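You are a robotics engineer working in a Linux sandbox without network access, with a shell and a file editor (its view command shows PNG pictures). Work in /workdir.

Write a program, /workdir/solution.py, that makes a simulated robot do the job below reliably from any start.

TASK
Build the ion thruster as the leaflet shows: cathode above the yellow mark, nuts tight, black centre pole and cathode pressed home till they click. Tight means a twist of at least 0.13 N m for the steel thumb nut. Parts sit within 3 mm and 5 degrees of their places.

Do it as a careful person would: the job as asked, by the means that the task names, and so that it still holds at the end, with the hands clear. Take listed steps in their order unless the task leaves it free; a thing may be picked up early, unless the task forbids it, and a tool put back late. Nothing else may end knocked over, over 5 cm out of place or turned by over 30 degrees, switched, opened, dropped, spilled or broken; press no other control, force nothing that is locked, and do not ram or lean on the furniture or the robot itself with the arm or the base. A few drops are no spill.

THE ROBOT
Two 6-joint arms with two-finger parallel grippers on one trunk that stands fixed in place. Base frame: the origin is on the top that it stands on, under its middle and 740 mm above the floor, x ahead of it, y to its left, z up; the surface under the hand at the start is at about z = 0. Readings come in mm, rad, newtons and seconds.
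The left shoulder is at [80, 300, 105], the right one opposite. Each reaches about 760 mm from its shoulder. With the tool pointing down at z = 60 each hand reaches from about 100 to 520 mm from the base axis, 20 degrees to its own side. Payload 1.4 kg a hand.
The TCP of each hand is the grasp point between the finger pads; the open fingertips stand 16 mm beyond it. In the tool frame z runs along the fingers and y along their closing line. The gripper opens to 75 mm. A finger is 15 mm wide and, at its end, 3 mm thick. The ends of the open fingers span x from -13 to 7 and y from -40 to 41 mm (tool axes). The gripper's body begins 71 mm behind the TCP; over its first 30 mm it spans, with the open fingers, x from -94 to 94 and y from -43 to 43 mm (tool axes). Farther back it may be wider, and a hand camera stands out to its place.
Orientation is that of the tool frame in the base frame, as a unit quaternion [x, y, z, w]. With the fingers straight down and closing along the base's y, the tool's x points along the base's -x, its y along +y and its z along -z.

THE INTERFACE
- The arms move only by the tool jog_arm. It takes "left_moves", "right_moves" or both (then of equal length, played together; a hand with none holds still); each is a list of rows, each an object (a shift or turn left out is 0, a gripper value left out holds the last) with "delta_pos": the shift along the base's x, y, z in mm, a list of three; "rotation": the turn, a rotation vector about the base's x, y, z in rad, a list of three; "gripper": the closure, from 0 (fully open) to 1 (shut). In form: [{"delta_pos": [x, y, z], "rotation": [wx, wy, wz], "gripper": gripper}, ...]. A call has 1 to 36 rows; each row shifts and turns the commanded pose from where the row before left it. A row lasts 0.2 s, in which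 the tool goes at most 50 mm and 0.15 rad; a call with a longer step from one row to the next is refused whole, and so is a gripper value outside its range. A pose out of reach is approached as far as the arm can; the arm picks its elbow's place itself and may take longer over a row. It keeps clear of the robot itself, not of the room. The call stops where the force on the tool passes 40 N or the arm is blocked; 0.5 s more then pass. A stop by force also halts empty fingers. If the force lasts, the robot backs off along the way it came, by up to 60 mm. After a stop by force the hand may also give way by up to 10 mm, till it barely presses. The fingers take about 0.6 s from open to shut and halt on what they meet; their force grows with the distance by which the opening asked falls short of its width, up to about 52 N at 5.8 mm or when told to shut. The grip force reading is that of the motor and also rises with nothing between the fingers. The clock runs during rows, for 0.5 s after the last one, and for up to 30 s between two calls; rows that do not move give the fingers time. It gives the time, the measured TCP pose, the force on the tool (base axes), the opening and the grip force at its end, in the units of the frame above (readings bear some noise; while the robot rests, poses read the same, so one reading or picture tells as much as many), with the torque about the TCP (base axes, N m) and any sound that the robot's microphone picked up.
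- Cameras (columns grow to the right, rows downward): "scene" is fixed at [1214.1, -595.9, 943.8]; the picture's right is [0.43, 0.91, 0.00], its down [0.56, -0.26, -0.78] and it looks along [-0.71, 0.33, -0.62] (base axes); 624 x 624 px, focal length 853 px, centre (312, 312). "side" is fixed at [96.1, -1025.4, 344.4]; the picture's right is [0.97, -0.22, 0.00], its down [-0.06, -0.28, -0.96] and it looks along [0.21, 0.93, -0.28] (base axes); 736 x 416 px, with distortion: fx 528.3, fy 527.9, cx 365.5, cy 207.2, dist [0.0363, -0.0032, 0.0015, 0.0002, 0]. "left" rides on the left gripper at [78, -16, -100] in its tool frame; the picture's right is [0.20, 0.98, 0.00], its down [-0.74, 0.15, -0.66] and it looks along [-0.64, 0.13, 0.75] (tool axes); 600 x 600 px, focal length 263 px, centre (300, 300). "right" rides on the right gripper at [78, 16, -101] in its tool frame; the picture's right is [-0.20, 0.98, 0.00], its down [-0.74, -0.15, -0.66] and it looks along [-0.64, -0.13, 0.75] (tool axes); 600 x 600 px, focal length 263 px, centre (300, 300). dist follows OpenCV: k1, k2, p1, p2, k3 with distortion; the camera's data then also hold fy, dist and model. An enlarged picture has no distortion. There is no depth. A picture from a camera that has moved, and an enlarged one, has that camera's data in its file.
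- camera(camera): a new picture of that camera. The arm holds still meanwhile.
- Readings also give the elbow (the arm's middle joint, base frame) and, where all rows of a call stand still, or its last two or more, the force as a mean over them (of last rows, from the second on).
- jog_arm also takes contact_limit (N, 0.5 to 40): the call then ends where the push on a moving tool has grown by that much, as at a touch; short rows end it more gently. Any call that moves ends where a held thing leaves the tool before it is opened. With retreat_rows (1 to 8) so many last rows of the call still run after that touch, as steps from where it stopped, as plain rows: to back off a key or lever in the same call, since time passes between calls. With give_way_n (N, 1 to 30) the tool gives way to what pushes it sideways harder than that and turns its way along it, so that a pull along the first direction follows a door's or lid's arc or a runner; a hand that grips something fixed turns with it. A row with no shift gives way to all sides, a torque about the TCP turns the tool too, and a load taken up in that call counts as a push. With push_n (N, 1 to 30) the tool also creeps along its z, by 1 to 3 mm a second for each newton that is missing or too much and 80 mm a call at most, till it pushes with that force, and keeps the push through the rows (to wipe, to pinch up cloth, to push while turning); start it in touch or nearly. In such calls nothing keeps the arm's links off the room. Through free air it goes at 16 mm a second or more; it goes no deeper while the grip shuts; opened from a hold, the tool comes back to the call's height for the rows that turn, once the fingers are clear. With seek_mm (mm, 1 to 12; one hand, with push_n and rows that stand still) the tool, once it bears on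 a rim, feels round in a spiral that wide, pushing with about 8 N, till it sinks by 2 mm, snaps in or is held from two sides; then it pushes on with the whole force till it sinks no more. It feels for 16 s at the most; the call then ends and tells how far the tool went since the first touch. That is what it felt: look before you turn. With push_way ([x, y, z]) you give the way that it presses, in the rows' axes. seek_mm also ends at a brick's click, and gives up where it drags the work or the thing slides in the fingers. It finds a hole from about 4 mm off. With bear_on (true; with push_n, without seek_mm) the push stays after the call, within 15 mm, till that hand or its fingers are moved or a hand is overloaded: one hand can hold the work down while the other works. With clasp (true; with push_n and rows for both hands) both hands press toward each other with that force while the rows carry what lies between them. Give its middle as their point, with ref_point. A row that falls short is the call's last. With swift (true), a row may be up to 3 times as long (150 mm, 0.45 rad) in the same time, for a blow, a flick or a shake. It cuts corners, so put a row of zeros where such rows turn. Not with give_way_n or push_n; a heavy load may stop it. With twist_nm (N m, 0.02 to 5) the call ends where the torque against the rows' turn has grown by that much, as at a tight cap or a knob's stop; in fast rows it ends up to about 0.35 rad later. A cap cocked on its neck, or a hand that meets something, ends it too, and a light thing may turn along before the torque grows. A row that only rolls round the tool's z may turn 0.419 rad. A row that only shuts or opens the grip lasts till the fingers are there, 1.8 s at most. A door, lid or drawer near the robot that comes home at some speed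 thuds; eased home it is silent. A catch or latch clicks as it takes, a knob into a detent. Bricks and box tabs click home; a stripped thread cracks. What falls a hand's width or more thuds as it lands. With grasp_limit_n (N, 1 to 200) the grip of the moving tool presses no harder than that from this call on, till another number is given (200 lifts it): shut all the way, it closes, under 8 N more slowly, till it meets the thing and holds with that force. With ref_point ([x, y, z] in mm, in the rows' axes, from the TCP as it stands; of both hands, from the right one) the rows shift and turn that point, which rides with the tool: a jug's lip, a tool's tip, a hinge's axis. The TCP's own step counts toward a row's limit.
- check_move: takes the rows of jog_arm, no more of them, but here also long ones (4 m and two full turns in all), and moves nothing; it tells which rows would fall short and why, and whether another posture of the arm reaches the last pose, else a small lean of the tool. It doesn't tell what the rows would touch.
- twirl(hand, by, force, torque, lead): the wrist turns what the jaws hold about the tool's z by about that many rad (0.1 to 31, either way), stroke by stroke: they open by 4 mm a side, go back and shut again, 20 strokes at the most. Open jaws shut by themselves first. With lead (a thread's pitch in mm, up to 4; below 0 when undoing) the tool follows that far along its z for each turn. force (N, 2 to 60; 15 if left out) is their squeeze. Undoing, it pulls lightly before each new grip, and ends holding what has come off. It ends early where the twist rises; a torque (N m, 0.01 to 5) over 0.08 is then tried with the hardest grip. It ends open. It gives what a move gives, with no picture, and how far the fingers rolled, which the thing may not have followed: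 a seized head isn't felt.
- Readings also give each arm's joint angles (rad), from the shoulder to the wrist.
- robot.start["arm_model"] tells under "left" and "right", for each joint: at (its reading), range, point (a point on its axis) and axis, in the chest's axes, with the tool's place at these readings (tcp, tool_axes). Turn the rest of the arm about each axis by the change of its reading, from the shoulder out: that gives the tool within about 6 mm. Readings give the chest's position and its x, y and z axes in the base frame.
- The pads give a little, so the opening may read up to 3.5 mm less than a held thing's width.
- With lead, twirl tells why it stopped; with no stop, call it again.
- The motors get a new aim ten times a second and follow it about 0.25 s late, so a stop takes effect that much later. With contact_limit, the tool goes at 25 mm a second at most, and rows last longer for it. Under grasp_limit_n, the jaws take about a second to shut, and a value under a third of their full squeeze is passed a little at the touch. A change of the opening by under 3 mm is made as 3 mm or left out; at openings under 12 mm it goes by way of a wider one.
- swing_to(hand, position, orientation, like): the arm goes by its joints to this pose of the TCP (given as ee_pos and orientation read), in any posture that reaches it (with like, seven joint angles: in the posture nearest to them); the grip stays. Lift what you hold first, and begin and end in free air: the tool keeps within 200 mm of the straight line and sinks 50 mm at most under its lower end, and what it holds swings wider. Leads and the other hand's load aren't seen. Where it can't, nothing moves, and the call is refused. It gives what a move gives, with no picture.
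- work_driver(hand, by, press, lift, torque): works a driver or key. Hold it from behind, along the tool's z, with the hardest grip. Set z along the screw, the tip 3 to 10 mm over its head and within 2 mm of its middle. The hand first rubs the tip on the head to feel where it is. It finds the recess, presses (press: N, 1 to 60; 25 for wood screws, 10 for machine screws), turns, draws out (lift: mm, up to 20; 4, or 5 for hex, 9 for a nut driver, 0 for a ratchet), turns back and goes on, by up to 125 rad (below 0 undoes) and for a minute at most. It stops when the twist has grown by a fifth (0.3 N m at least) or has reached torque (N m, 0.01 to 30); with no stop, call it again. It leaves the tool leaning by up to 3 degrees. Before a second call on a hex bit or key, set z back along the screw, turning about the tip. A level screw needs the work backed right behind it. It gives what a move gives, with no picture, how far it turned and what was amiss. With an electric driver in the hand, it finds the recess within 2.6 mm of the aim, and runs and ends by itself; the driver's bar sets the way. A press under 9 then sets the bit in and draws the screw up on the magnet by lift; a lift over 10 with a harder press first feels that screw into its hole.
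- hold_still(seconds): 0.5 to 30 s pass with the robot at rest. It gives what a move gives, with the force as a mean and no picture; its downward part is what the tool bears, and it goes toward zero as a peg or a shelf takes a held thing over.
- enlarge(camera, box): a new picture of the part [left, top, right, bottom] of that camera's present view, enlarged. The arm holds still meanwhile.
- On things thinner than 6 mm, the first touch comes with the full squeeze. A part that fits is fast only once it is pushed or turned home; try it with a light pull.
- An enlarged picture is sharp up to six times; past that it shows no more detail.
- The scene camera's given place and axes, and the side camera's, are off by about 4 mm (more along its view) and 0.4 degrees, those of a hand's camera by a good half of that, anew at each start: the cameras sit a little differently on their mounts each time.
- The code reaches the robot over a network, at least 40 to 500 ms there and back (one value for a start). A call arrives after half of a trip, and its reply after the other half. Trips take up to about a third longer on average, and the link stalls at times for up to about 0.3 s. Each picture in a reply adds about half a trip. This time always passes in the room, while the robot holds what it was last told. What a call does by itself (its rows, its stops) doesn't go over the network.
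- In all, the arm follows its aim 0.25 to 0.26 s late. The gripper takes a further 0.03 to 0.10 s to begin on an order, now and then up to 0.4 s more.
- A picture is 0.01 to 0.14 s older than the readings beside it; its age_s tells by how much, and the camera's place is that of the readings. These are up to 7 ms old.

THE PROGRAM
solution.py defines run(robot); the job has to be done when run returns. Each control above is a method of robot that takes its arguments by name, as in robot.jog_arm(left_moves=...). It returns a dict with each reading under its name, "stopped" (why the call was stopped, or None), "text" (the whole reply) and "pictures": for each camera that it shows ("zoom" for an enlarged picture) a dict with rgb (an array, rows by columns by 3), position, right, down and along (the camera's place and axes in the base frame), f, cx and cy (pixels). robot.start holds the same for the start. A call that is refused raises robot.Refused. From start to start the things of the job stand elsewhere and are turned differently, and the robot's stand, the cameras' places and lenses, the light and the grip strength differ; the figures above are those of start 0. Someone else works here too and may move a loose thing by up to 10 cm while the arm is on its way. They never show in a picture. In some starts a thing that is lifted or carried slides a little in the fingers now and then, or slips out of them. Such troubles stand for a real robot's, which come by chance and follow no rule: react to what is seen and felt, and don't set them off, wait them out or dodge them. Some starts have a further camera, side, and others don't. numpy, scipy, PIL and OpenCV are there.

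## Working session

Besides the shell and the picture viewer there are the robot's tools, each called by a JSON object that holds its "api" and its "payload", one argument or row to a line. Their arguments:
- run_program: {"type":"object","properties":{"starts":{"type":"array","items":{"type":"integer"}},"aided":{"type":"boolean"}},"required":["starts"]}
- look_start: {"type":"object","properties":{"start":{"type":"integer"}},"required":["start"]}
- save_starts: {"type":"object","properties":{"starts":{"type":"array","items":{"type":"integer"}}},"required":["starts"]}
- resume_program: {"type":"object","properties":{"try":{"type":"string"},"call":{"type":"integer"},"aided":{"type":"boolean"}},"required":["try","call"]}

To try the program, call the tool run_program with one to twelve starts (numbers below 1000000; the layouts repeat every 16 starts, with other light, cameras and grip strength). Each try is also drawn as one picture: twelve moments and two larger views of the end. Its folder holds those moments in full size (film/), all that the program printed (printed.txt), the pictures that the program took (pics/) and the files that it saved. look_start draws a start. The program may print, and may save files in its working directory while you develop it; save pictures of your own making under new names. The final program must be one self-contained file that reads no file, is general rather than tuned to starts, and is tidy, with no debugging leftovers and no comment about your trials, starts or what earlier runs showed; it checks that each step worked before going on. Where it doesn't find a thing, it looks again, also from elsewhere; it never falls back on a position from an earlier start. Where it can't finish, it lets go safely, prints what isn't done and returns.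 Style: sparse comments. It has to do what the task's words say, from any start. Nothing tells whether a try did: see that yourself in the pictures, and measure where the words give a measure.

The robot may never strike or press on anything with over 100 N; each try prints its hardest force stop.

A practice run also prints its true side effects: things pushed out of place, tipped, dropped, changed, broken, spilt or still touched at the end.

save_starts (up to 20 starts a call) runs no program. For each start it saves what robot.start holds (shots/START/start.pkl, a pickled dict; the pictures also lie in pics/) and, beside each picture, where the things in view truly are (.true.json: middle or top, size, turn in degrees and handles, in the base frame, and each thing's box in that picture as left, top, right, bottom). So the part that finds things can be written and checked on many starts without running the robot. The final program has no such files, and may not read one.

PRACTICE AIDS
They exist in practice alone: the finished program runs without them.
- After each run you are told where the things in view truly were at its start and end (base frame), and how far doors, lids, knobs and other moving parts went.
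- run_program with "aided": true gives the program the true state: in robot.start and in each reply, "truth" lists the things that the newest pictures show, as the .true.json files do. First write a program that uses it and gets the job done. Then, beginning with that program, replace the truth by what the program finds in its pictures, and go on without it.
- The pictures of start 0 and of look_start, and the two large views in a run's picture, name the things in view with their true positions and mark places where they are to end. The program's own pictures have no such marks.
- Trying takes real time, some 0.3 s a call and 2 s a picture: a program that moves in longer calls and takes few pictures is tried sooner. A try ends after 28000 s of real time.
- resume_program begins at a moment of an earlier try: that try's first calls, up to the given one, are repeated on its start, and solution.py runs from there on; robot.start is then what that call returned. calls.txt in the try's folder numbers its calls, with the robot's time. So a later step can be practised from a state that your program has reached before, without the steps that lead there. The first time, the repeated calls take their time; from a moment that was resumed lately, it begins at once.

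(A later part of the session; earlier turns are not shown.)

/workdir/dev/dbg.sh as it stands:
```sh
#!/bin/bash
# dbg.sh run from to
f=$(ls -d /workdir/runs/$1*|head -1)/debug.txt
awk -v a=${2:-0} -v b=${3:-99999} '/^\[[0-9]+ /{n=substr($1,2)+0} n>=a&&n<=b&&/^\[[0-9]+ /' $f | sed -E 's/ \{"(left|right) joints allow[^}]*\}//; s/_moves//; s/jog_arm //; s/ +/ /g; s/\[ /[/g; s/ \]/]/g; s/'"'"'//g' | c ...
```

```bash
cd /workdir; grep -nE "TROUBLE|SAVED" runs/029_start36/debug.txt | cut -c1-200 | head -40; cat dev/hooks.py | head -150
```

```text
534:[267 555s] SAVED 267 survey
587:[297 594s] SAVED 297 s1
630:[320 631s] SAVED 320 s2
690:[352 684s] SAVED 352 s3
752:[388 734s] SAVED 388 s4
801:[414 776s] SAVED 414 s5
856:[443 818s] SAVED 443 s6
1752:[1123 1836s] locate TROUBLE no large coil was found
1753:[1123 1836s] fetch TROUBLE no large coil was found
1754:[1123 1836s] mount TROUBLE no large coil was found
1755:[1123 1836s] install TROUBLE no large coil was found
2827:[1930 3097s] locate TROUBLE no large coil was found
2828:[1930 3097s] fetch TROUBLE no large coil was found
2829:[1930 3097s] mount TROUBLE no large coil was found
2830:[1930 3097s] install TROUBLE no large coil was found
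4283:[3061 4916s] fetch TROUBLE the large coil could not be taken
4284:[3061 4916s] mount TROUBLE the large coil could not be taken
4285:[3061 4916s] install TROUBLE the large coil could not be taken
5976:[4343 7152s] fetch TROUBLE the large coil could not be taken
5977:[4343 7152s] mount TROUBLE the large coil could not be taken
5978:[4343 7152s] install TROUBLE the large coil could not be taken
6092:[4425 7284s] grasp TROUBLE the large coil is not where it was
6093:[4425 7284s] fetch TROUBLE the large coil is not where it was
6094:[4425 7284s] mount TROUBLE the large coil is not where it was
6095:[4425 7284s] install TROUBLE the large coil is not where it was
6213:[4501 7432s] locate TROUBLE no large coil was found
6214:[4501 7432s] fetch TROUBLE no large coil was found
6215:[4501 7432s] mount TROUBLE no large coil was found
6216:[4501 7432s] install TROUBLE no large coil was found
7700:[5648 9488s] grasp TROUBLE the large coil is not where it was
7701:[5648 9488s] fetch TROUBLE the large coil is not where it was
7702:[5648 9488s] mount TROUBLE the large coil is not where it was
7703:[5648 9488s] install TROUBLE the large coil is not where it was
8950:[6607 10983s] grasp TROUBLE the large coil is not where it was
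8951:[6607 10983s] fetch TROUBLE the large coil is not where it was
8952:[6607 10983s] mount TROUBLE the large coil is not where it was
8953:[6607 10983s] install TROUBLE the large coil is not where it was
9087:[6686 11118s] locate TROUBLE no large coil was found
9088:[6686 11118s] fetch TROUBLE no large coil was found
9089:[6686 11118s] mount TROUBLE no large coil was found


# ================================================================ DEV HOOKS
import pickle as _pk, time as _time, os as _os, sys as _sys, traceback as _tb, base64 as _b64, zlib as _zl, io as _io
np.set_printoptions(precision=2, suppress=True, linewidth=220)
_D = open('debug.txt', 'w'); _R = None; _T0 = _time.time()
def note(*a): print(f'[{_R.n if _R else 0} {_time.time() - _T0:.0f}s]', *a, file=_D, flush=True)
def _o(T): return offset(T) * [1, 1, 1, 57.3, 57.3, 57.3]


class Recorder:
    def __init__(self, robot, n=0):
        global _R
        _R = self
        self._r, self.start, self.Refused, self.n, self.shots = robot, robot.start, robot.Refused, n, 0
        self._f = open('log.pkl', 'wb')
        self._put('start', {}, robot.start)

    def _put(self, name, args, reply):
        slim = dict(reply)
        slim['pictures'] = {k: {a: b for a, b in v.items() if a != 'rgb'} for k, v in reply.get('pictures', {}).items()}
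        _pk.dump((self.n, name, args, slim), self._f); self._f.flush()

    def __getattr__(self, name):
        def call(**args):
            self.n += 1
            try: reply = getattr(self._r, name)(**args)
            except self.Refused as e:
                note('REFUSED', name, e); raise
            self._put(name, args, reply)
            if name not in ('camera', 'enlarge'):
                side = args.get('hand') or ('left' if 'left_moves' in args else 'right')
                extra = {k: v for k, v in reply.items() if not k.startswith(('left_', 'right_', 'chest')) and k not in ('text', 'time_s', 'pictures', 'truth') and v and 'allow' not in k}
                if 'stopped' in extra: extra['stopped'] = extra['stopped'].replace('; the commanded pose is now the measured one', '').replace('stopped in ', '')[:90]
                opts = {k: (len(v) if k.endswith('moves') else v) for k, v in args.items()}
                note('   ', name, opts, np.array(reply[side + '_ee_pos']), 'F', np.array(reply[side + '_force']), 'M', np.array(reply[side + '_ft_torque']), 'gap', reply[side + '_finger_gap'], reply[side + '_grasp_force'], extra or '')
            return reply
        return call


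_SHAPES = {id(k.shape): k.name for k in KINDS}
_fit0, _pic0 = fit, Arm.picture
_os.makedirs('ov', exist_ok=True)
def _picture(self, box=None):
    pic = _pic0(self, box); pic.n = _R.n; return pic
Arm.picture = _picture
def fit(pic, body, cov, blockers=(), tries=3):
    f = _fit0(pic, body, cov, blockers, tries)
    up = [_sys._getframe(i).f_code.co_name.replace('close_match', 'inspect') for i in (1, 2)]
    if 'adopt' not in up and up[0] != 'find_thruster' and '<listcomp>' not in up:
        name = _SHAPES.get(id(body.shape), 'thruster' if isinstance(body.shape, Group) else 'fingers')
        if 'recheck' not in up or f.score < SURE: note('  fit', up[1], up[0], name, f'{f.score:.2f}/{f.count}', _o(inv(body.pose) @ f.pose), 'at', f.pose[:3, 3].round(1), f'f={pic.f:.0f}')
        if 'recheck' not in up:
            if not hasattr(pic, 'ov'): pic.ov = pic.rgb.copy()
            P, D = visible_edges(pic, Body(body.shape, f.pose), blockers)
            if len(P) > 2:
                uv, t = pic.tangents(apply(f.pose, P), D @ f.pose[:3, :3].T); at, _ = edges_across(pic, uv, t, 3)
                for q, o in zip(uv, np.abs(at).min(1)): cv2.circle(pic.ov, tuple(np.round(q).astype(int)), 1, (0, 255, 0) if o < 1.1 else (255, 0, 0), -1)
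            cv2.putText(pic.ov, str(pic.n), (5, 25), 0, 0.8, (255, 255, 0), 2)
            cv2.imwrite(f'ov_{pic.n:04d}.jpg', pic.ov[..., ::-1])
    return f


def _show(v):
    if isinstance(v, Arm): return v.side
    if isinstance(v, Part): return f'{v.kind.name}@{v.middle.round()}'
    if isinstance(v, Seat): return f'seat {v.kind.name}{v.local[:3, 3]}'
    if isinstance(v, Kind): return v.name
    if isinstance(v, Site): return f'site{v.poses[0, :3, 3].round()}'
    if isinstance(v, Option): return 'opt(' + ' '.join(f'{k}={_show(x)}' for k, x in v.__dict__.items() if k not in ('pose', 'tool', 'grips')) + ')'
    if isinstance(v, np.ndarray) and v.shape == (4, 4): return str(_o(v).round(1))
    if isinstance(v, (list, tuple)): return '[' + ', '.join(_show(x) for x in v[:16]) + ']'
    if isinstance(v, (float, np.floating)): return f'{v:.2f}'
    if callable(v) or isinstance(v, Picture): return '.'
    return str(v)
def _trace(cls, *names):
    for name in names:
        def wrap(f, name=name):
            def g(self, *a, **k):
                note(name, *map(_show, a))
                try: r = f(self, *a, **k)
                except Trouble as e:
                    note(name, 'TROUBLE', e); raise
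                if r is not None: note(name, '->', _show(r))
                return r
            g.__name__ = name
            return g
        if hasattr(cls, name): setattr(cls, name, wrap(getattr(cls, name)))
_scan0 = World.scan
def _scan(self, pic):
    old, t = list(self.loose), _time.time(); _scan0(self, pic)
    note(f'scan {_time.time() - t:.1f}s', '+', [f'{_show(p)} {p.score:.2f}' for p in self.loose if p not in old], '-', [_show(p) for p in old if p not in self.loose])
World.scan = _scan
_adopt0 = World.adopt
def _adopt(self, pic, kind, g):
    old = list(self.loose); _adopt0(self, pic, kind, g)
    if pic.f > 270: note('tile', pic.n, kind.name, [f'{_show(p)} {p.score:.2f} tilt {angle(p.pose[:3, 2], UP) / DEG:.0f}' for p in self.loose if p not in old])
World.adopt = _adopt
_trace(Builder, *[n for c in (Handler, Builder) for n in c.__dict__ if not n.startswith('_') and n not in ('travel', 'cross', 'lookout', 'site', 'rests', 'sight', 'stance', 'park', 'steps', 'persist', 'descend', 'let_go')])
_trace(World, 'find_thruster'); _trace(Wrench, 'stroke'); _trace(Fitting, 'insert')
_look0 = Fitting.look
def _look(self):
    r = _look0(self); note('MISS', r, self.miss * [1, 1, 1, 57, 57, 57]); return r
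Fitting.look = _look

_GLOBALS = {n: v for n, v in globals().items() if isinstance(v, (Kind, Shape))}
_GLOBALS.update({'shape ' + k.name: k.shape for k in KINDS}); _GLOBALS.update({f'seat{i}': s for i, s in enumerate(SEATS)})
class _P(_pk.Pickler):
    def persistent_id(self, o):
        if isinstance(o, Recorder) or o is _R.Refused: return 'robot'
        if isinstance(o, Picture): return 'lens'
        if isinstance(o, (Kind, Shape, Seat)): return next((n for n, v in _GLOBALS.items() if v is o), None)
    def reducer_override(self, o):
        return (eval, (o.__name__,)) if False else NotImplemented
def save(b, tag):
    _sys.modules.setdefault(__name__, type(_sys)(__name__)).__dict__.update({k: v for k, v in globals().items() if isinstance(v, type)})
    f = _io.BytesIO(); _P(f).dump((_R.n, b, [(s.part, s.clicked) for s in SEATS])); open(f'state_{_R.n}_{tag}.bin', 'wb').write(_zl.compress(f.getvalue())); note('SAVED', _R.n, tag)
def restore(robot, blob):
    r = Recorder(robot)
    class U(_pk.Unpickler):
        def persistent_load(self, n):
            if n == 'robot': return r
            if n == 'lens': return Picture(dict(rgb=np.zeros((600, 600, 3), np.uint8), f=263.1, cx=300, cy=300, right=[1, 0, 0], down=[0, 1, 0], along=[0, 0, 1], position=[0, 0, 0]))
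            return _GLOBALS[n]
        def find_class(self, module, name):
            return globals()[name] if not module.startswith(('numpy', 'scipy', 'builtins', 'copyreg')) else super().find_class(module, name)
    r.n, b, seats = U(_io.BytesIO(_zl.decompress(_b64.b64decode(blob)))).load()
    for s, v in zip(SEATS, seats): s.part, s.clicked = v
    return b
STATE = None
def upgrade(b):
    B = b.world.belief
    if len(B.x) == 65:
        N = Belief(); idx = np.r_[0:31, 34:65, 68:71]; N.x[idx] = B.x; N.P[np.ix_(idx, idx)] = B.P; B.x, B.P = N.x, N.P
        for a in b.arms: a.errors = np.arange(len(DOUBT)) + len(DOUBT) * (a.side == "right")
```

```bash
cd /workdir; dev/dbg.sh 029_start36 0 443 200 | grep -E "large coil" | head -60; echo ....; dev/dbg.sh 029_start36 443 520 200 | head -110
```

```text
[27 56s] fit inspect match large coil 0.54/285 [-1.81 0.02 1.77 -0.15 -1. 0.] at [427.7 150.5 4.9] f=1579
[27 56s] fit inspect match large coil 0.54/285 [-1.71 0.01 1.76 -0.16 -1.28 -0.] at [427.8 150.6 4.9] f=1579
[36 80s] fit inspect match large coil 0.38/286 [-4.73 2.93 4.34 0.25 0.21 0.] at [477.1 26.2 6.3] f=1579
[36 81s] fit inspect match large coil 0.39/286 [-2.57 1.44 3.41 -1.2 -1.46 0.01] at [479.4 24.8 5.4] f=1579
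[37 83s] fit inspect match large coil 0.33/286 [-4.43 1.22 3.6 0.32 0.78 0.] at [491.4 103.9 6.] f=1579
[37 83s] fit inspect match large coil 0.32/286 [-4.09 1.17 3.11 0.7 1.31 0.01] at [491.7 103.8 5.5] f=1579
[41 95s] fit inspect match large coil 0.25/284 [-2.24 0.82 1.81 0.15 0.27 0.] at [427.1 151.2 4.4] f=1579
[41 96s] fit inspect match large coil 0.23/284 [-5.65 2.04 3.32 0.84 1.33 0.02] at [423.6 152.4 5.9] f=1579
[42 97s] fit inspect match large coil 0.13/284 [1.2 -1.35 -1.75 0.22 0.57 -0.] at [413.3 74.8 -2.6] f=1579
[42 97s] fit inspect match large coil 0.13/284 [8.19 -0.02 2.78 -5.86 -9.36 0.03] at [420.1 76.2 1.8] f=1579
[48 110s] fit inspect match large coil 0.39/228 [0.53 -0.97 -0.11 -0.4 -0.11 -0.] at [479.9 23.8 4.2] f=1579
[48 111s] fit inspect match large coil 0.37/228 [0.67 -1.02 -0.07 -0.69 -0.55 -0.] at [479.9 23.9 4.2] f=1579
[51 120s] fit inspect match large coil 0.48/208 [-1.32 0.97 1.64 -0.47 -0.96 0.] at [426.2 151.5 6.2] f=1579
[51 121s] fit inspect match large coil 0.52/207 [-1.09 0.91 1.19 0.15 -0.5 0.01] at [426.2 151.5 5.8] f=1579
[59 146s] fit inspect match large coil 0.29/285 [-2.09 5.46 -3.04 -1.4 2.69 0.01] at [411.9 79.6 -3.4] f=1579
[59 147s] fit inspect match large coil 0.25/286 [12.93 11.6 -1.75 6.59 -8.18 0.03] at [426.8 85.6 -2.2] f=1579
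[68 168s] fit inspect match large coil 0.87/176 [2.67 2.02 -1.39 0.85 -1.12 0.] at [485.8 29.2 -0.5] f=1579
[69 174s] scan 14.4s + [ceramic channel@[333. -326. 28.] 0.92, anode ring@[457. -385. 12.] 0.90, large coil@[485. 29. 21.] 0.87] - []
[84 221s] search large coil 5
[89 233s] fit inspect match large coil 0.86/285 [0.34 0.48 -0.02 0.77 -0.73 -0.] at [494.1 103.9 3.9] f=1579
[90 234s] fit inspect match large coil 0.85/287 [0.5 0.55 -0.7 0.21 -0.2 0.] at [399.5 3.7 4.3] f=1579
[90 234s] scan 5.8s + [large coil@[494. 104. 26.] 0.86, large coil@[399. 4. 26.] 0.85] - []
[91 240s] tile 91 large coil []
[92 242s] tile 92 large coil []
[93 243s] tile 93 large coil []
[94 245s] tile 94 large coil []
[95 247s] tile 95 large coil []
[96 248s] tile 96 large coil []
[97 250s] tile 97 large coil []
[98 251s] tile 98 large coil []
[99 253s] tile 99 large coil []
[100 255s] tile 100 large coil []
[101 258s] tile 101 large coil []
[112 275s] fit recheck match large coil 0.37/286 [-6.45 -4.34 4.69 -0.11 0.52 -0.01] at [479.3 24.8 4.] f=263
[113 277s] fit inspect match large coil 0.31/286 [-7.29 -4.15 5.1 0.61 1.01 -0.] at [478.1 24.7 4.6] f=1579
[113 278s] fit inspect match large coil 0.32/286 [-6.73 -4.66 5.05 -0.55 1.01 -0.02] at [479. 24.5 4.3] f=1579
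[113 278s] fit recheck match large coil 0.68/285 [-2.13 -0.93 1.83 -0.4 0.63 -0.] at [492. 102.9 5.7] f=263
[114 279s] fit inspect match large coil 0.36/285 [-0.55 -0.67 0.61 0.27 -0.43 -0.] at [493.3 102.9 4.5] f=1579
[114 279s] fit inspect match large coil 0.36/285 [-1.87 -1.1 0.37 -0.81 2.76 -0.01] at [492.3 102.7 4.2] f=1579
[114 279s] fit recheck match large coil 0.35/289 [-1.5 0.75 2.26 0.05 0.16 0.] at [398.1 4.5 6.5] f=263
[115 281s] fit inspect match large coil 0.51/288 [-1.23 0.54 2.29 -0.32 -0.64 0.] at [398.3 4.2 6.5] f=1579
[115 282s] fit inspect match large coil 0.53/288 [-1.09 0.32 2.06 -0.55 -0.52 0.] at [398.5 4. 6.3] f=1579
[116 284s] fit inspect match large coil 0.38/285 [-0.01 0. -1.06 -0.05 1.97 0.] at [492.2 102.7 4.3] f=1579
[116 284s] fit inspect match large coil 0.36/285 [0.26 0. -1.11 -0.06 1.47 0.] at [492.3 102.7 4.3] f=1579
[117 285s] fit inspect match large coil 0.52/288 [0.22 0.22 -1.15 -0.06 0.58 0.] at [424.9 150.1 5.3] f=1579
[117 286s] fit inspect match large coil 0.51/289 [0.22 0.23 -1.12 -0.02 0.54 0.] at [424.9 150.1 5.3] f=1579
[117 287s] scan 18.5s + [] - [thumb nut@[349. 168. 16.], thumb nut@[340. 115. 14.], small coil@[412. 76. 24.], thumb nut@[322. 13. 15.], thumb nut@[331. 64. 15.], large coil@[485. 29. 21.], large coil
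[118 289s] tile 118 large coil []
[119 290s] tile 119 large coil []
[120 292s] tile 120 large coil []
[121 294s] tile 121 large coil []
[122 296s] tile 122 large coil []
[123 298s] tile 123 large coil []
[125 301s] fit inspect match large coil 0.53/288 [0.34 -0.02 -0.26 -0.11 -0.55 0.] at [424.9 150.1 5.3] f=1579
[125 301s] fit inspect match large coil 0.53/289 [0.48 0.05 -0.28 0.07 -0.96 -0.] at [424.9 150.1 5.3] f=1579
[125 301s] tile 124 large coil []
[126 303s] tile 126 large coil []
[127 306s] tile 127 large coil []
[128 307s] tile 128 large coil []
[129 309s] tile 129 large coil []
....
[443 818s] fit sight_thruster measure thruster 0.60/570 [-0.65 -1.33 -0.18 -0.53 0. -0.3] at [370.5 -147.3 -0.2] f=797
[443 818s] fit g examine large coil 0.89/160 [0.23 0.23 -0.2 0.38 -0.13 0.] at [411.4 -111.7 37.8] f=797
[443 818s] examine -> True
[443 818s] SAVED 443 s6
[443 818s] install seat large coil[-38. -38. 38.]
[443 818s] mount seat large coil[-38. -38. 38.]
[443 818s] fetch seat large coil[-38. -38. 38.]
[443 818s] locate large coil
[443 818s] search large coil 3
[443 818s] locate -> [large coil@[495. 102. 26.], large coil@[428. 150. 26.]]
[443 818s] plan large coil@[495. 102. 26.] site[335. -109. 38.]
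[443 818s] plan -> opt(cost=0.76 arm=left above=[-0.44 0.51 1.38 0.75 0.02 0.05] part=large coil@[495. 102. 26.] goal=site[335. -109. 38.])
[444 822s] {right: 19} [193.9 -482.7 170.9] F [-1.1 2. -1.] M [-0.06 -0.03 -0.02] gap 36.2 0.0 
[445 826s] {left: 24} [486.7 94.6 150.7] F [-1.3 1.7 0.] M [-0.01 -0.01 0.02] gap 75.0 0.0 
[446 827s] fit recheck match large coil 0.38/283 [-2.14 1.5 0.21 -0.02 -0.12 0.] at [493.5 103.1 4.4] f=263
[447 828s] fit inspect match large coil 0.30/282 [-1.78 1.32 -1.04 0.54 1.15 0.] at [493.7 102.9 3.1] f=1112
[447 828s] fit inspect match large coil 0.28/282 [-1.84 1.28 -1.21 0.61 1.66 0.01] at [493.8 102.9 2.9] f=1112
[447 828s] scan 1.8s + [] - [large coil@[495. 102. 26.]]
[447 828s] locate large coil
[447 828s] search large coil 3
[448 831s] {left: 9} [427.8 158.1 170.] F [-1.9 0.6 -1.6] M [-0.02 0.02 0.02] gap 75.0 0.1 
[449 831s] {left: 1} [427.8 158.1 170.1] F [-1.5 0.2 -1.9] M [-0.01 0. -0.01] gap 75.0 0.0 
[450 832s] fit recheck match thumb nut 0.72/185 [-0.69 2.08 -2.14 -0.92 -1.28 0.01] at [352.5 168.2 3.5] f=263
[451 833s] fit inspect match thumb nut 0.81/163 [-0.42 1.54 -0.55 -2.97 -3.75 -0.02] at [352.5 167.5 5.1] f=1579
[451 833s] fit recheck match thumb nut 0.61/188 [-0.74 2.82 -1.66 -0.39 -0.14 0.01] at [342.5 117.4 4.5] f=263
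[452 834s] fit inspect match thumb nut 0.79/189 [-0.83 3.17 -0.63 0.11 -0.14 0.01] at [342.3 117.7 5.5] f=1579
[452 834s] fit recheck match large coil 0.33/281 [-2.17 1.88 1.73 -0.04 0.18 0.] at [426.2 152.2 5.5] f=263
[453 836s] fit inspect match large coil 0.53/282 [-1.5 1.75 -0.03 0.27 0.34 0.] at [426.9 152. 3.7] f=1579
[453 836s] fit inspect match large coil 0.53/282 [-1.63 1.63 0.07 -0.09 0.48 0.01] at [426.7 152. 3.8] f=1579
[453 836s] fit recheck match thumb nut 0.52/189 [0.05 6.02 -1.51 -0.38 -0.45 0.02] at [333.3 68.2 7.1] f=263
[454 837s] fit inspect match thumb nut 0.53/190 [-0.08 4.95 -4. 0.08 -0.19 0.01] at [333.2 67.1 4.6] f=1579
[454 837s] fit inspect match thumb nut 0.36/188 [0.94 -8.82 -17.26 -25.58 -5.74 0.52] at [334.2 53.4 -8.7] f=1579
[454 837s] fit recheck match thumb nut 0.48/206 [2.05 2.76 -1.68 -0.49 -0.34 0.01] at [324.1 16. 4.1] f=263
[455 839s] fit inspect match thumb nut 0.56/205 [1.93 2.96 -1.62 -0.4 0.03 0.01] at [323.9 16.1 4.1] f=1579
[455 839s] fit inspect match thumb nut 0.55/205 [1.91 3.03 -1.46 -0.83 0.21 0.03] at [323.9 16.3 4.3] f=1579
[455 840s] scan 7.5s + [] - [large coil@[428. 150. 26.], thumb nut@[333. 62. 17.], thumb nut@[322. 13. 14.]]
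[456 842s] tile 456 large coil []
[457 843s] tile 457 large coil []
[458 845s] tile 458 large coil []
[459 847s] tile 459 large coil []
[460 848s] tile 460 large coil []
[461 849s] tile 461 large coil []
[462 851s] tile 462 large coil []
[463 852s] tile 463 large coil []
[464 854s] tile 464 large coil []
[465 855s] {left: 6} [358.3 35.8 171.1] F [0.8 -1.2 0.1] M [0.06 0.04 -0.02] gap 75.0 0.1 
[466 856s] {left: 1} [358.1 35.6 171.] F [0.9 -0.4 0.3] M [0.03 0.03 0.04] gap 75.0 0.0 
[467 857s] fit sight_thruster measure thruster 0.75/781 [-1.01 0.72 -0.34 -0.12 0.12 0.13] at [372.6 -147. -0.3] f=745
[468 859s] fit recheck match thumb nut 0.48/190 [-1.53 -2. 1.34 0.37 0. -0.01] at [350.9 165.6 6.4] f=263
[469 860s] fit inspect match thumb nut 0.51/190 [-1.42 -1.32 0.14 0.18 -0.55 0.] at [350.6 166.6 5.1] f=1579
[469 860s] fit inspect match thumb nut 0.37/169 [4.99 5.49 -7.13 16.36 -15.76 -0.24] at [358. 172.6 -2.] f=1579
[469 860s] fit recheck match thumb nut 0.52/188 [-1.11 -2.08 0.72 -0.07 -0.45 -0.01] at [341.2 115.7 5.4] f=263
[470 861s] fit inspect match thumb nut 0.51/188 [-1.06 -2.14 0.73 -0.13 -0.43 -0.] at [341.2 115.7 5.4] f=1579
[470 861s] fit inspect match thumb nut 0.49/189 [-1.29 -2.14 1.08 -0.07 0.1 -0.02] at [341. 115.7 5.7] f=1579
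[471 863s] fit inspect match large coil 0.38/288 [0.48 0.21 -1.65 -0.37 1.04 -0.] at [426. 149.6 3.9] f=1579
[471 863s] fit inspect match large coil 0.38/288 [0.54 0.3 -1.64 -0.15 0.87 0.] at [426. 149.6 3.9] f=1579
[472 864s] fit inspect match large coil 0.35/285 [-0.35 -0.14 -0.47 -0.08 1.49 -0.] at [492.6 102.1 4.3] f=1579
[472 864s] fit inspect match large coil 0.37/285 [-0.03 -0.09 -1.06 0.03 2.16 0.] at [492.8 102.1 3.7] f=1579
[472 864s] scan 5.8s + [] - [thumb nut@[352. 168. 13.], thumb nut@[342. 118. 13.]]
[473 866s] tile 473 large coil []
[474 868s] tile 474 large coil []
[475 869s] tile 475 large coil []
[476 871s] tile 476 large coil []
[477 873s] tile 477 large coil []
[478 874s] tile 478 large coil []
[479 876s] tile 479 large coil []
[480 878s] tile 480 large coil []
[481 882s] {left: 23} [177.2 498.2 168.3] F [-0.6 1.4 1.] M [0.01 0.02 -0.04] gap 75.0 0.1 
[482 885s] {right: 22} [356.4 -47.8 166.7] F [2.1 1.3 2.2] M [-0.01 0.04 -0.03] gap 36.2 0.0 
[483 885s] {right: 1} [356.4 -47.9 166.5] F [-0.2 0.1 0.6] M [-0.01 -0.03 -0.02] gap 75.0 0.2 
[484 887s] fit sight_thruster measure thruster 0.79/1322 [0.14 0.84 -0.16 -0.03 0.03 0.03] at [372.7 -148.1 -0.2] f=484
[486 890s] fit inspect match large coil 0.85/285 [-0.22 -0.18 0.58 0.71 -0.81 -0.] at [494.5 102.9 4.3] f=1579
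[487 891s] fit inspect match thumb nut 0.85/208 [-0.06 -0.43 0.77 0.29 -0.1 -0.] at [340.8 114.7 6.4] f=1579
[487 891s] fit inspect match thumb nut 0.35/254 [0.8 -0.79 -5.73 -3.76 -3.83 0.05] at [341.6 115.4 28.1] f=1579
[487 891s] fit inspect match thumb nut 0.37/256 [0.75 -0.69 -5.89 -3.89 -3.77 0.] at [341.5 115.3 28.3] f=1579
[488 892s] fit inspect match thumb nut 0.85/210 [0.74 2.43 -1.88 0.41 -0.05 0.] at [350.1 165.7 6.2] f=1579
[488 893s] fit inspect match thumb nut 0.36/256 [-0.06 0.11 -5.82 0.76 0.36 -0.] at [350.1 165.4 28.1] f=1579
[488 893s] fit inspect match thumb nut 0.37/255 [-0.07 0.14 -5.84 0.81 0.4 -0.] at [350. 165.4 28.1] f=1579
[489 894s] fit inspect match thumb nut 0.84/198 [-0.19 -0.43 0.97 -0.01 0.12 -0.] at [322.1 12.9 6.8] f=1579
[489 894s] fit inspect match thumb nut 0.36/265 [0.49 -0.73 -3.84 0.95 -0.32 0.] at [322.7 13.6 26.6] f=1579
[489 894s] fit inspect match thumb nut 0.35/267 [0.36 -0.65 -4.12 0.57 0.06 -0.01] at [322.5 13.6 26.9] f=1579
[489 894s] scan 6.4s + [large coil@[494. 103. 26.] 0.85, thumb nut@[341. 115. 14.] 0.85, thumb nut@[350. 166. 14.] 0.85, thumb nut@[322. 13. 14.] 0.84] - []
[490 896s] tile 490 large coil []
[491 897s] tile 491 large coil []
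[492 899s] tile 492 large coil []
[493 901s] tile 493 large coil []
[494 902s] tile 494 large coil []
[495 903s] tile 495 large coil []
[495 903s] locate -> [large coil@[494. 103. 26.]]
[495 903s] plan large coil@[494. 103. 26.] site[335. -109. 38.]
[495 903s] plan -> opt(cost=0.76 arm=left above=[-0.44 0.5 1.38 0.75 0.02 0.05] part=large coil@[494. 103. 26.] goal=site[335. -109. 38.])
[496 907s] {right: 22} [195.1 -482.9 167.9] F [1. 0.2 -0.1] M [-0.01 -0.07 0.] gap 75.0 0.2 
[497 910s] {left: 24} [488.3 96.6 153.2] F [3.1 -1.7 1.3] M [0.01 0.04 0.01] gap 75.0 0.2 
[498 911s] fit recheck match large coil 0.36/284 [-1.25 0.23 0.15 -0.61 0.02 0.] at [493.3 103.1 4.5] f=263
[499 912s] fit inspect match large coil 0.33/284 [-0.62 0.37 -1.55 0.48 1.07 0.] at [493.6 103. 2.8] f=1112
[499 912s] fit inspect match large coil 0.30/284 [-0.32 -0.2 -1.35 -0.84 0.41 -0.] at [494.2 102.7 3.] f=1112
[499 913s] scan 2.0s + [] - [large coil@[494. 103. 26.]]
[499 913s] locate large coil
[499 913s] search large coil 10
[500 915s] {left: 9} [428.4 157.1 170.8] F [1. -1.1 0.3] M [-0.02 0.03 0.] gap 75.0 0.1 
[501 916s] {left: 1} [428.4 157. 170.7] F [0.9 0. 0.2] M [0.01 0.02 0.02] gap 75.0 0.1 
[502 916s] fit recheck match thumb nut 0.60/188 [0.87 3.09 -1.23 -0.41 0.43 0.01] at [341.7 117.8 5.1] f=263
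[503 917s] fit inspect match thumb nut 0.75/189 [1.18 3.36 -1.08 0.4 -0.05 0.01] at [342. 118. 5.3] f=1579
[503 917s] fit recheck match thumb nut 0.51/205 [1.6 3.49 -0.97 -0.47 -0.29 0.01] at [323.8 16.6 4.8] f=263
[504 918s] fit inspect match thumb nut 0.51/205 [1.57 3.08 -1.79 -0.43 -0.13 0.01] at [323.8 16.2 4.] f=1579
[504 918s] fit inspect match thumb nut 0.51/205 [1.58 3.08 -1.77 -0.47 -0.19 0.03] at [323.8 16.2 4.] f=1579
[505 920s] fit inspect match large coil 0.52/280 [0.66 -0.09 -1.95 0.2 0.28 -0.] at [426.6 152.1 3.5] f=1579
[505 920s] fit inspect match large coil 0.52/280 [0.6 0.01 -1.83 0.33 0.23 -0.] at [426.5 152.2 3.6] f=1579
[506 921s] fit inspect match large coil 0.27/288 [0.68 -0.37 -1.72 0.57 0.96 0.] at [493.4 104.9 3.] f=1579
[506 921s] fit inspect match large coil 0.23/288 [0.85 -0.37 -1.9 0.71 0.95 0.] at [493.5 104.9 2.8] f=1579
```

```bash
cd /workdir; cat dev/ov.py; python dev/ov.py 029_start36 447 453 486 454 487 471; cat src/c_vision*
```

```text
import sys,glob,cv2,numpy as np
run=glob.glob(f'/workdir/runs/{sys.argv[1]}*')[0];ims=[]
for n in sys.argv[2:]:
    if n.startswith('f'): im=cv2.imread(sorted(glob.glob(f'{run}/film/*'))[int(n[1:])])
    else: im=cv2.imread(f'{run}/ov_{int(n):04d}.jpg')
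    if im is not None: ims.append(cv2.resize(im,(600,600)) if im.shape[:2]!=(600,600) else im)
k=min(3,len(ims));out=np.zeros((600*((len(ims)+k-1)//k),600*k,3),np.uint8)
for i,im in enumerate(ims): out[i//k*600:i//k*600+600,i%k*600:i%k*600+600]=im
cv2.imwrite('/workdir/pics/a.png',out)
# ---------------------------------------------------------------- pictures

JOLTS = 0.7 * np.random.default_rng(0).normal(size=(24, 6))


def coppery(colour):
    r, g, b = np.moveaxis(colour, -1, 0)
    return (r - g > 0.6 * (g - b)) & (r - b > 0.25 * r + 4)


class Picture:
    def __init__(self, data):
        self.rgb, self.f = data["rgb"], data["f"]
        self.centre = np.array([data["cx"], data["cy"]]) - 0.5
        axes = np.array([data["right"], data["down"], data["along"]]).T
        self.pose = frame(Rotation.from_matrix(axes).as_matrix(), data["position"])
        self.soft = cv2.GaussianBlur(self.rgb.astype(np.float32), (0, 0), 0.8)
        self.grain = max(1.4, 2.6 * float(np.median(np.abs(self.soft[2::4] - self.soft[1:-1:4]))))
        wound = cv2.morphologyEx(coppery(self.soft).astype(np.float32), cv2.MORPH_CLOSE, np.ones((3, 3)))
        self.plain = 1 - cv2.erode(wound, np.ones((5, 5)))  # the turns of a winding are no edges
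        self.hand, self.fields = [], {}

    @property
    def eye(self):
        return self.pose[:3, 3]

    @cached_property
    def shrunk(self):
        cx, cy = (self.centre + 0.5) / 2
        right, down, along = np.eye(3)
        return Picture(dict(rgb=cv2.resize(self.rgb, None, fx=0.5, fy=0.5, interpolation=cv2.INTER_AREA), f=self.f / 2, cx=cx, cy=cy,
                            right=right, down=down, along=along, position=self.eye))

    def half(self):
        self.shrunk.pose, self.shrunk.hand, self.shrunk.grain = self.pose, self.hand, 2 * self.grain
        return self.shrunk

    @cached_property
    def free(self):
        """1 where the hand doesn't cover the view."""
        mask = np.ones(self.rgb.shape[:2], np.float32)
        for body in self.hand:
            for solid in body.shape.solids:
                P = apply(body.pose, solid.points(8.0))
                uv = self.project(P[apply(inv(self.pose), P)[:, 2] > 8])
                if len(uv):
                    cv2.fillConvexPoly(mask, cv2.convexHull(uv.round().astype(np.int32)), 0.0)
        return cv2.erode(mask, np.ones((5, 5)))

    def project(self, P):
        Q = apply(inv(self.pose), P)
        return Q[..., :2] / np.maximum(Q[..., 2:], 1.0) * self.f + self.centre

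    def tangents(self, P, D):
        uv = self.project(P)
        return uv, unit(self.project(P + 0.1 * D) - uv)

    def on_level(self, uv, z):
        ray = np.concatenate([(uv - self.centre) / self.f, np.ones_like(uv[..., :1])], -1) @ self.pose[:3, :3].T
        return self.eye + ray * (z - self.eye[2]) / np.minimum(ray[..., 2:], -1e-3)

    def inside(self, uv, rim=4):
        return np.all((uv > rim) & (uv < np.array(self.rgb.shape[1::-1]) - 1 - rim), axis=-1)

    def sees(self, P, blockers=(), grow=1.0):
        seen = self.inside(self.project(P))
        for b in [*self.hand, *blockers]:
            if seen.any():
                seen[seen] = ~b.hides(P[seen], self.eye, grow)
        return seen

    def colours(self, P):
        return sample(self.soft, self.project(P))

    def field(self, blur):
        if blur not in self.fields:
            self.fields[blur] = cv2.GaussianBlur(self.sharp_edges, (0, 0), blur / 2) * (1 + blur) / 2
        return self.fields[blur]

    @cached_property
    def sharp_edges(self):
        return direction_field(1.5 * (self.soft - cv2.GaussianBlur(self.soft, (0, 0), 2)), self.plain, self.grain, 1)


def sample(image, uv):
    flat = uv.reshape(-1, uv.shape[-2] if uv.ndim > 1 else 1, 2).astype(np.float32)
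    rows = [cv2.remap(image, flat[i:i + 30000], None, cv2.INTER_LINEAR, borderMode=cv2.BORDER_REPLICATE)
            for i in range(0, len(flat), 30000)]
    return np.concatenate(rows).reshape(uv.shape[:-1] + image.shape[2:])


def direction_field(image, weight, grain, blur):
    """Edge directions as doubled angles, of about unit length on a clear edge."""
    image = cv2.GaussianBlur(image, (0, 0), blur / 2)
    gx, gy = (cv2.Sobel(image, cv2.CV_32F, *d, scale=1 / 8) * weight[..., None] for d in ((1, 0), (0, 1)))
    xx, yy, xy = (gx * gx).mean(2), (gy * gy).mean(2), (gx * gy).mean(2)
    energy = xx + yy
    floor = (1.5 * grain) ** 2 / max(1.0, blur) + 0.25 * cv2.dilate(energy, np.ones((1 + 2 * int(blur + 1),) * 2))
    return cv2.GaussianBlur(np.dstack([yy - xx, -2 * xy]) / (energy + floor)[..., None], (0, 0), blur / 2)


def support(pic, uv, t, blur):
    """How well the picture's edges run along the tangents t at the points uv."""
    g = sample(pic.field(blur), uv)
    return (g[..., 0] * (t[..., 0] ** 2 - t[..., 1] ** 2) + g[..., 1] * 2 * t[..., 0] * t[..., 1]) * pic.inside(uv)


def peaks(score, size, least, most):
    rows, cols = np.nonzero((score >= cv2.dilate(score, np.ones((size, size)))) & (score > least))
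    order = np.argsort(-score[rows, cols])[:most]
    return rows[order], cols[order]


def edges_across(pic, uv, t, reach):
    """Offsets and strengths of the strongest edges on the normal through each point."""
    n = np.c_[t[:, 1], -t[:, 0]]
    s = np.arange(-reach - 1.5, reach + 1.6, 0.5)
    across = uv[:, None] + s[:, None] * n[:, None]
    strips = np.array([sample(pic.soft, across + k * t[:, None]) for k in (-1.5, 0, 1.5)])
    mean = strips.mean(0)
    g = np.sqrt(((mean[:, 2:] - mean[:, :-2]) ** 2).mean(2))
    along = np.sqrt(((strips[2] - strips[0]) ** 2).mean(2))[:, 2:-2] / 3
    a, b, c = g[:, :-2], g[:, 1:-1], g[:, 2:]
    peak = (b > a) & (b >= c) & (b > pic.grain) & (along < 0.5 * b) & (sample(pic.plain, across[:, 2:-2]) > 0.5)
    at = s[2:-2] + 0.25 * (a - c) / np.minimum(a - 2 * b + c, -1e-6)
    best = np.argsort(-b * peak, axis=1)[:, :5]
    strength = np.take_along_axis(b * peak, best, 1)
    return np.where(strength > 0, np.take_along_axis(at, best, 1), 1e3), strength


def visible_edges(pic, body, blockers, framed=True):
    P, D = body.shape.outline(apply(inv(body.pose), pic.eye))
    W = apply(body.pose, P)
    seen = (pic.sees(W, blockers) if framed else True) & ~body.hides(W, pic.eye, -0.15)
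    return P[seen], D[seen]


def image_rates(pic, pose, P, n):
    """Pixels along n that the body's points P move per mm and rad of the body, in its own axes."""
    M = inv(pic.pose) @ pose
    Q = apply(M, P)
    g = (np.c_[n, -(n * Q[:, :2]).sum(1) / Q[:, 2]] * pic.f / Q[:, 2:]) @ M[:3, :3]
    return np.c_[g, np.cross(P, g)]


class Fit:
    def __init__(self, pose, info=None, score=0.0, count=0):
        self.pose, self.info, self.score, self.count = pose, info, score, count

    @property
    def evidence(self):
        return self.count * max(0.0, self.score - 0.58)


def settle(pic, body, start, cov, blockers, width):
    """Slides the body's edges onto the picture's, from the pose start, with the body's pose as the prior."""
    if width > 4:
        start, width = settle(pic.half(), body, start, cov, blockers, width / 2).pose, 2.5
    pose, prior = start, inv(cov)
    for wide, narrow in ((width, width / 2), (width / 2, 1.0), (1.2, 0.6)):
        P, D = visible_edges(pic, Body(body.shape, pose), blockers)
        if len(P) < 12:
            return Fit(body.pose)
        uv, t = pic.tangents(apply(pose, P), D @ pose[:3, :3].T)
        at, strength = edges_across(pic, uv, t, np.ceil(2.5 * wide))
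        J = image_rates(pic, pose, P, np.c_[t[:, 1], -t[:, 0]])
        away, e = offset(inv(body.pose) @ pose), np.zeros(6)
        trust = np.sqrt(strength / (strength.max(1, keepdims=True) + 3 * pic.grain))
        for sigma in np.geomspace(wide, narrow, 8):
            r = at - (J @ e)[:, None]
            w = trust * np.exp(-0.5 * (r / sigma) ** 2)
            w *= min(1.0, 60 / len(P)) / (w.sum(1, keepdims=True) + 0.1) / (0.8 * sigma) ** 2
            info = J.T @ (J * w.sum(1, keepdims=True))
            e += np.linalg.solve(info + prior, J.T @ (w * r).sum(1) - prior @ (away + e))
        pose = pose @ nudge(e)
    scale = pic.f / (inv(pic.pose) @ pose)[2, 3]
    hits = np.abs(at - (J @ e)[:, None]).min(1) < max(1.1, 0.17 * scale)
    _, cell, crowd = np.unique(np.floor(uv / scale) @ [1, 1j], return_inverse=True, return_counts=True)
    return Fit(pose, info, np.average(hits, weights=1 / crowd[cell]), len(P))  # edges that coincide count once


def fit(pic, body, cov, blockers=(), tries=3):
    """The pose near the body's, within cov, at which its edges best match the picture."""
    P, D = visible_edges(pic, body, blockers)
    if len(P) < 12:
        return Fit(body.pose)
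    uv, t = pic.tangents(apply(body.pose, P), D @ body.pose[:3, :3].T)
    J = np.array([image_rates(pic, body.pose, P, np.tile(n, (len(P), 1))) for n in np.eye(2)])
    mean = J.mean(1)
    sway = mean @ cov @ mean.T
    reach = min(90.0, 3 * np.sqrt(np.linalg.eigvalsh(sway)[1]) + 2)
    gain = cov @ mean.T @ inv(sway + 0.1 * np.eye(2))
    rest = J - mean[:, None]
    width = np.clip(np.sqrt(np.einsum("kni,ij,knj->", rest, cov - gain @ mean @ cov, rest) / len(P)), 2.0, 16.0)
    blur = 2 if max(width, reach / 12) < 3 else 4 if width < 7 else 8
    steps = np.arange(-reach, reach + 1, blur / 2)
    grid = np.stack(np.meshgrid(steps, steps), -1)
    few = slice(None, None, 1 + len(P) // 150)
    score = support(pic, uv[few] + grid[..., None, :], t[few], blur).mean(-1)
    score *= np.exp(-0.02 * ((grid @ inv(sway + 4 * np.eye(2))) * grid).sum(-1))
    starts = [grid[r, c] for r, c in zip(*peaks(score.astype(np.float32), 5, 0.6 * score.max(), tries))]
    fits = [settle(pic, body, body.pose @ nudge(gain @ s), cov, blockers, width) for s in starts]
    best = max(fits, key=lambda f: f.score, default=Fit(body.pose))
    for jolt in JOLTS[:6 * (tries - 1)]:  # edges that lie close together mislead
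        if 0.3 < best.score < 0.85:
            start = best.pose @ nudge((np.eye(6) - 0.75 * gain @ mean) @ np.linalg.cholesky(cov) @ jolt)
            best = max(best, settle(pic, body, start, cov, blockers, min(width, 4.0)), key=lambda f: f.score)
    return best
```

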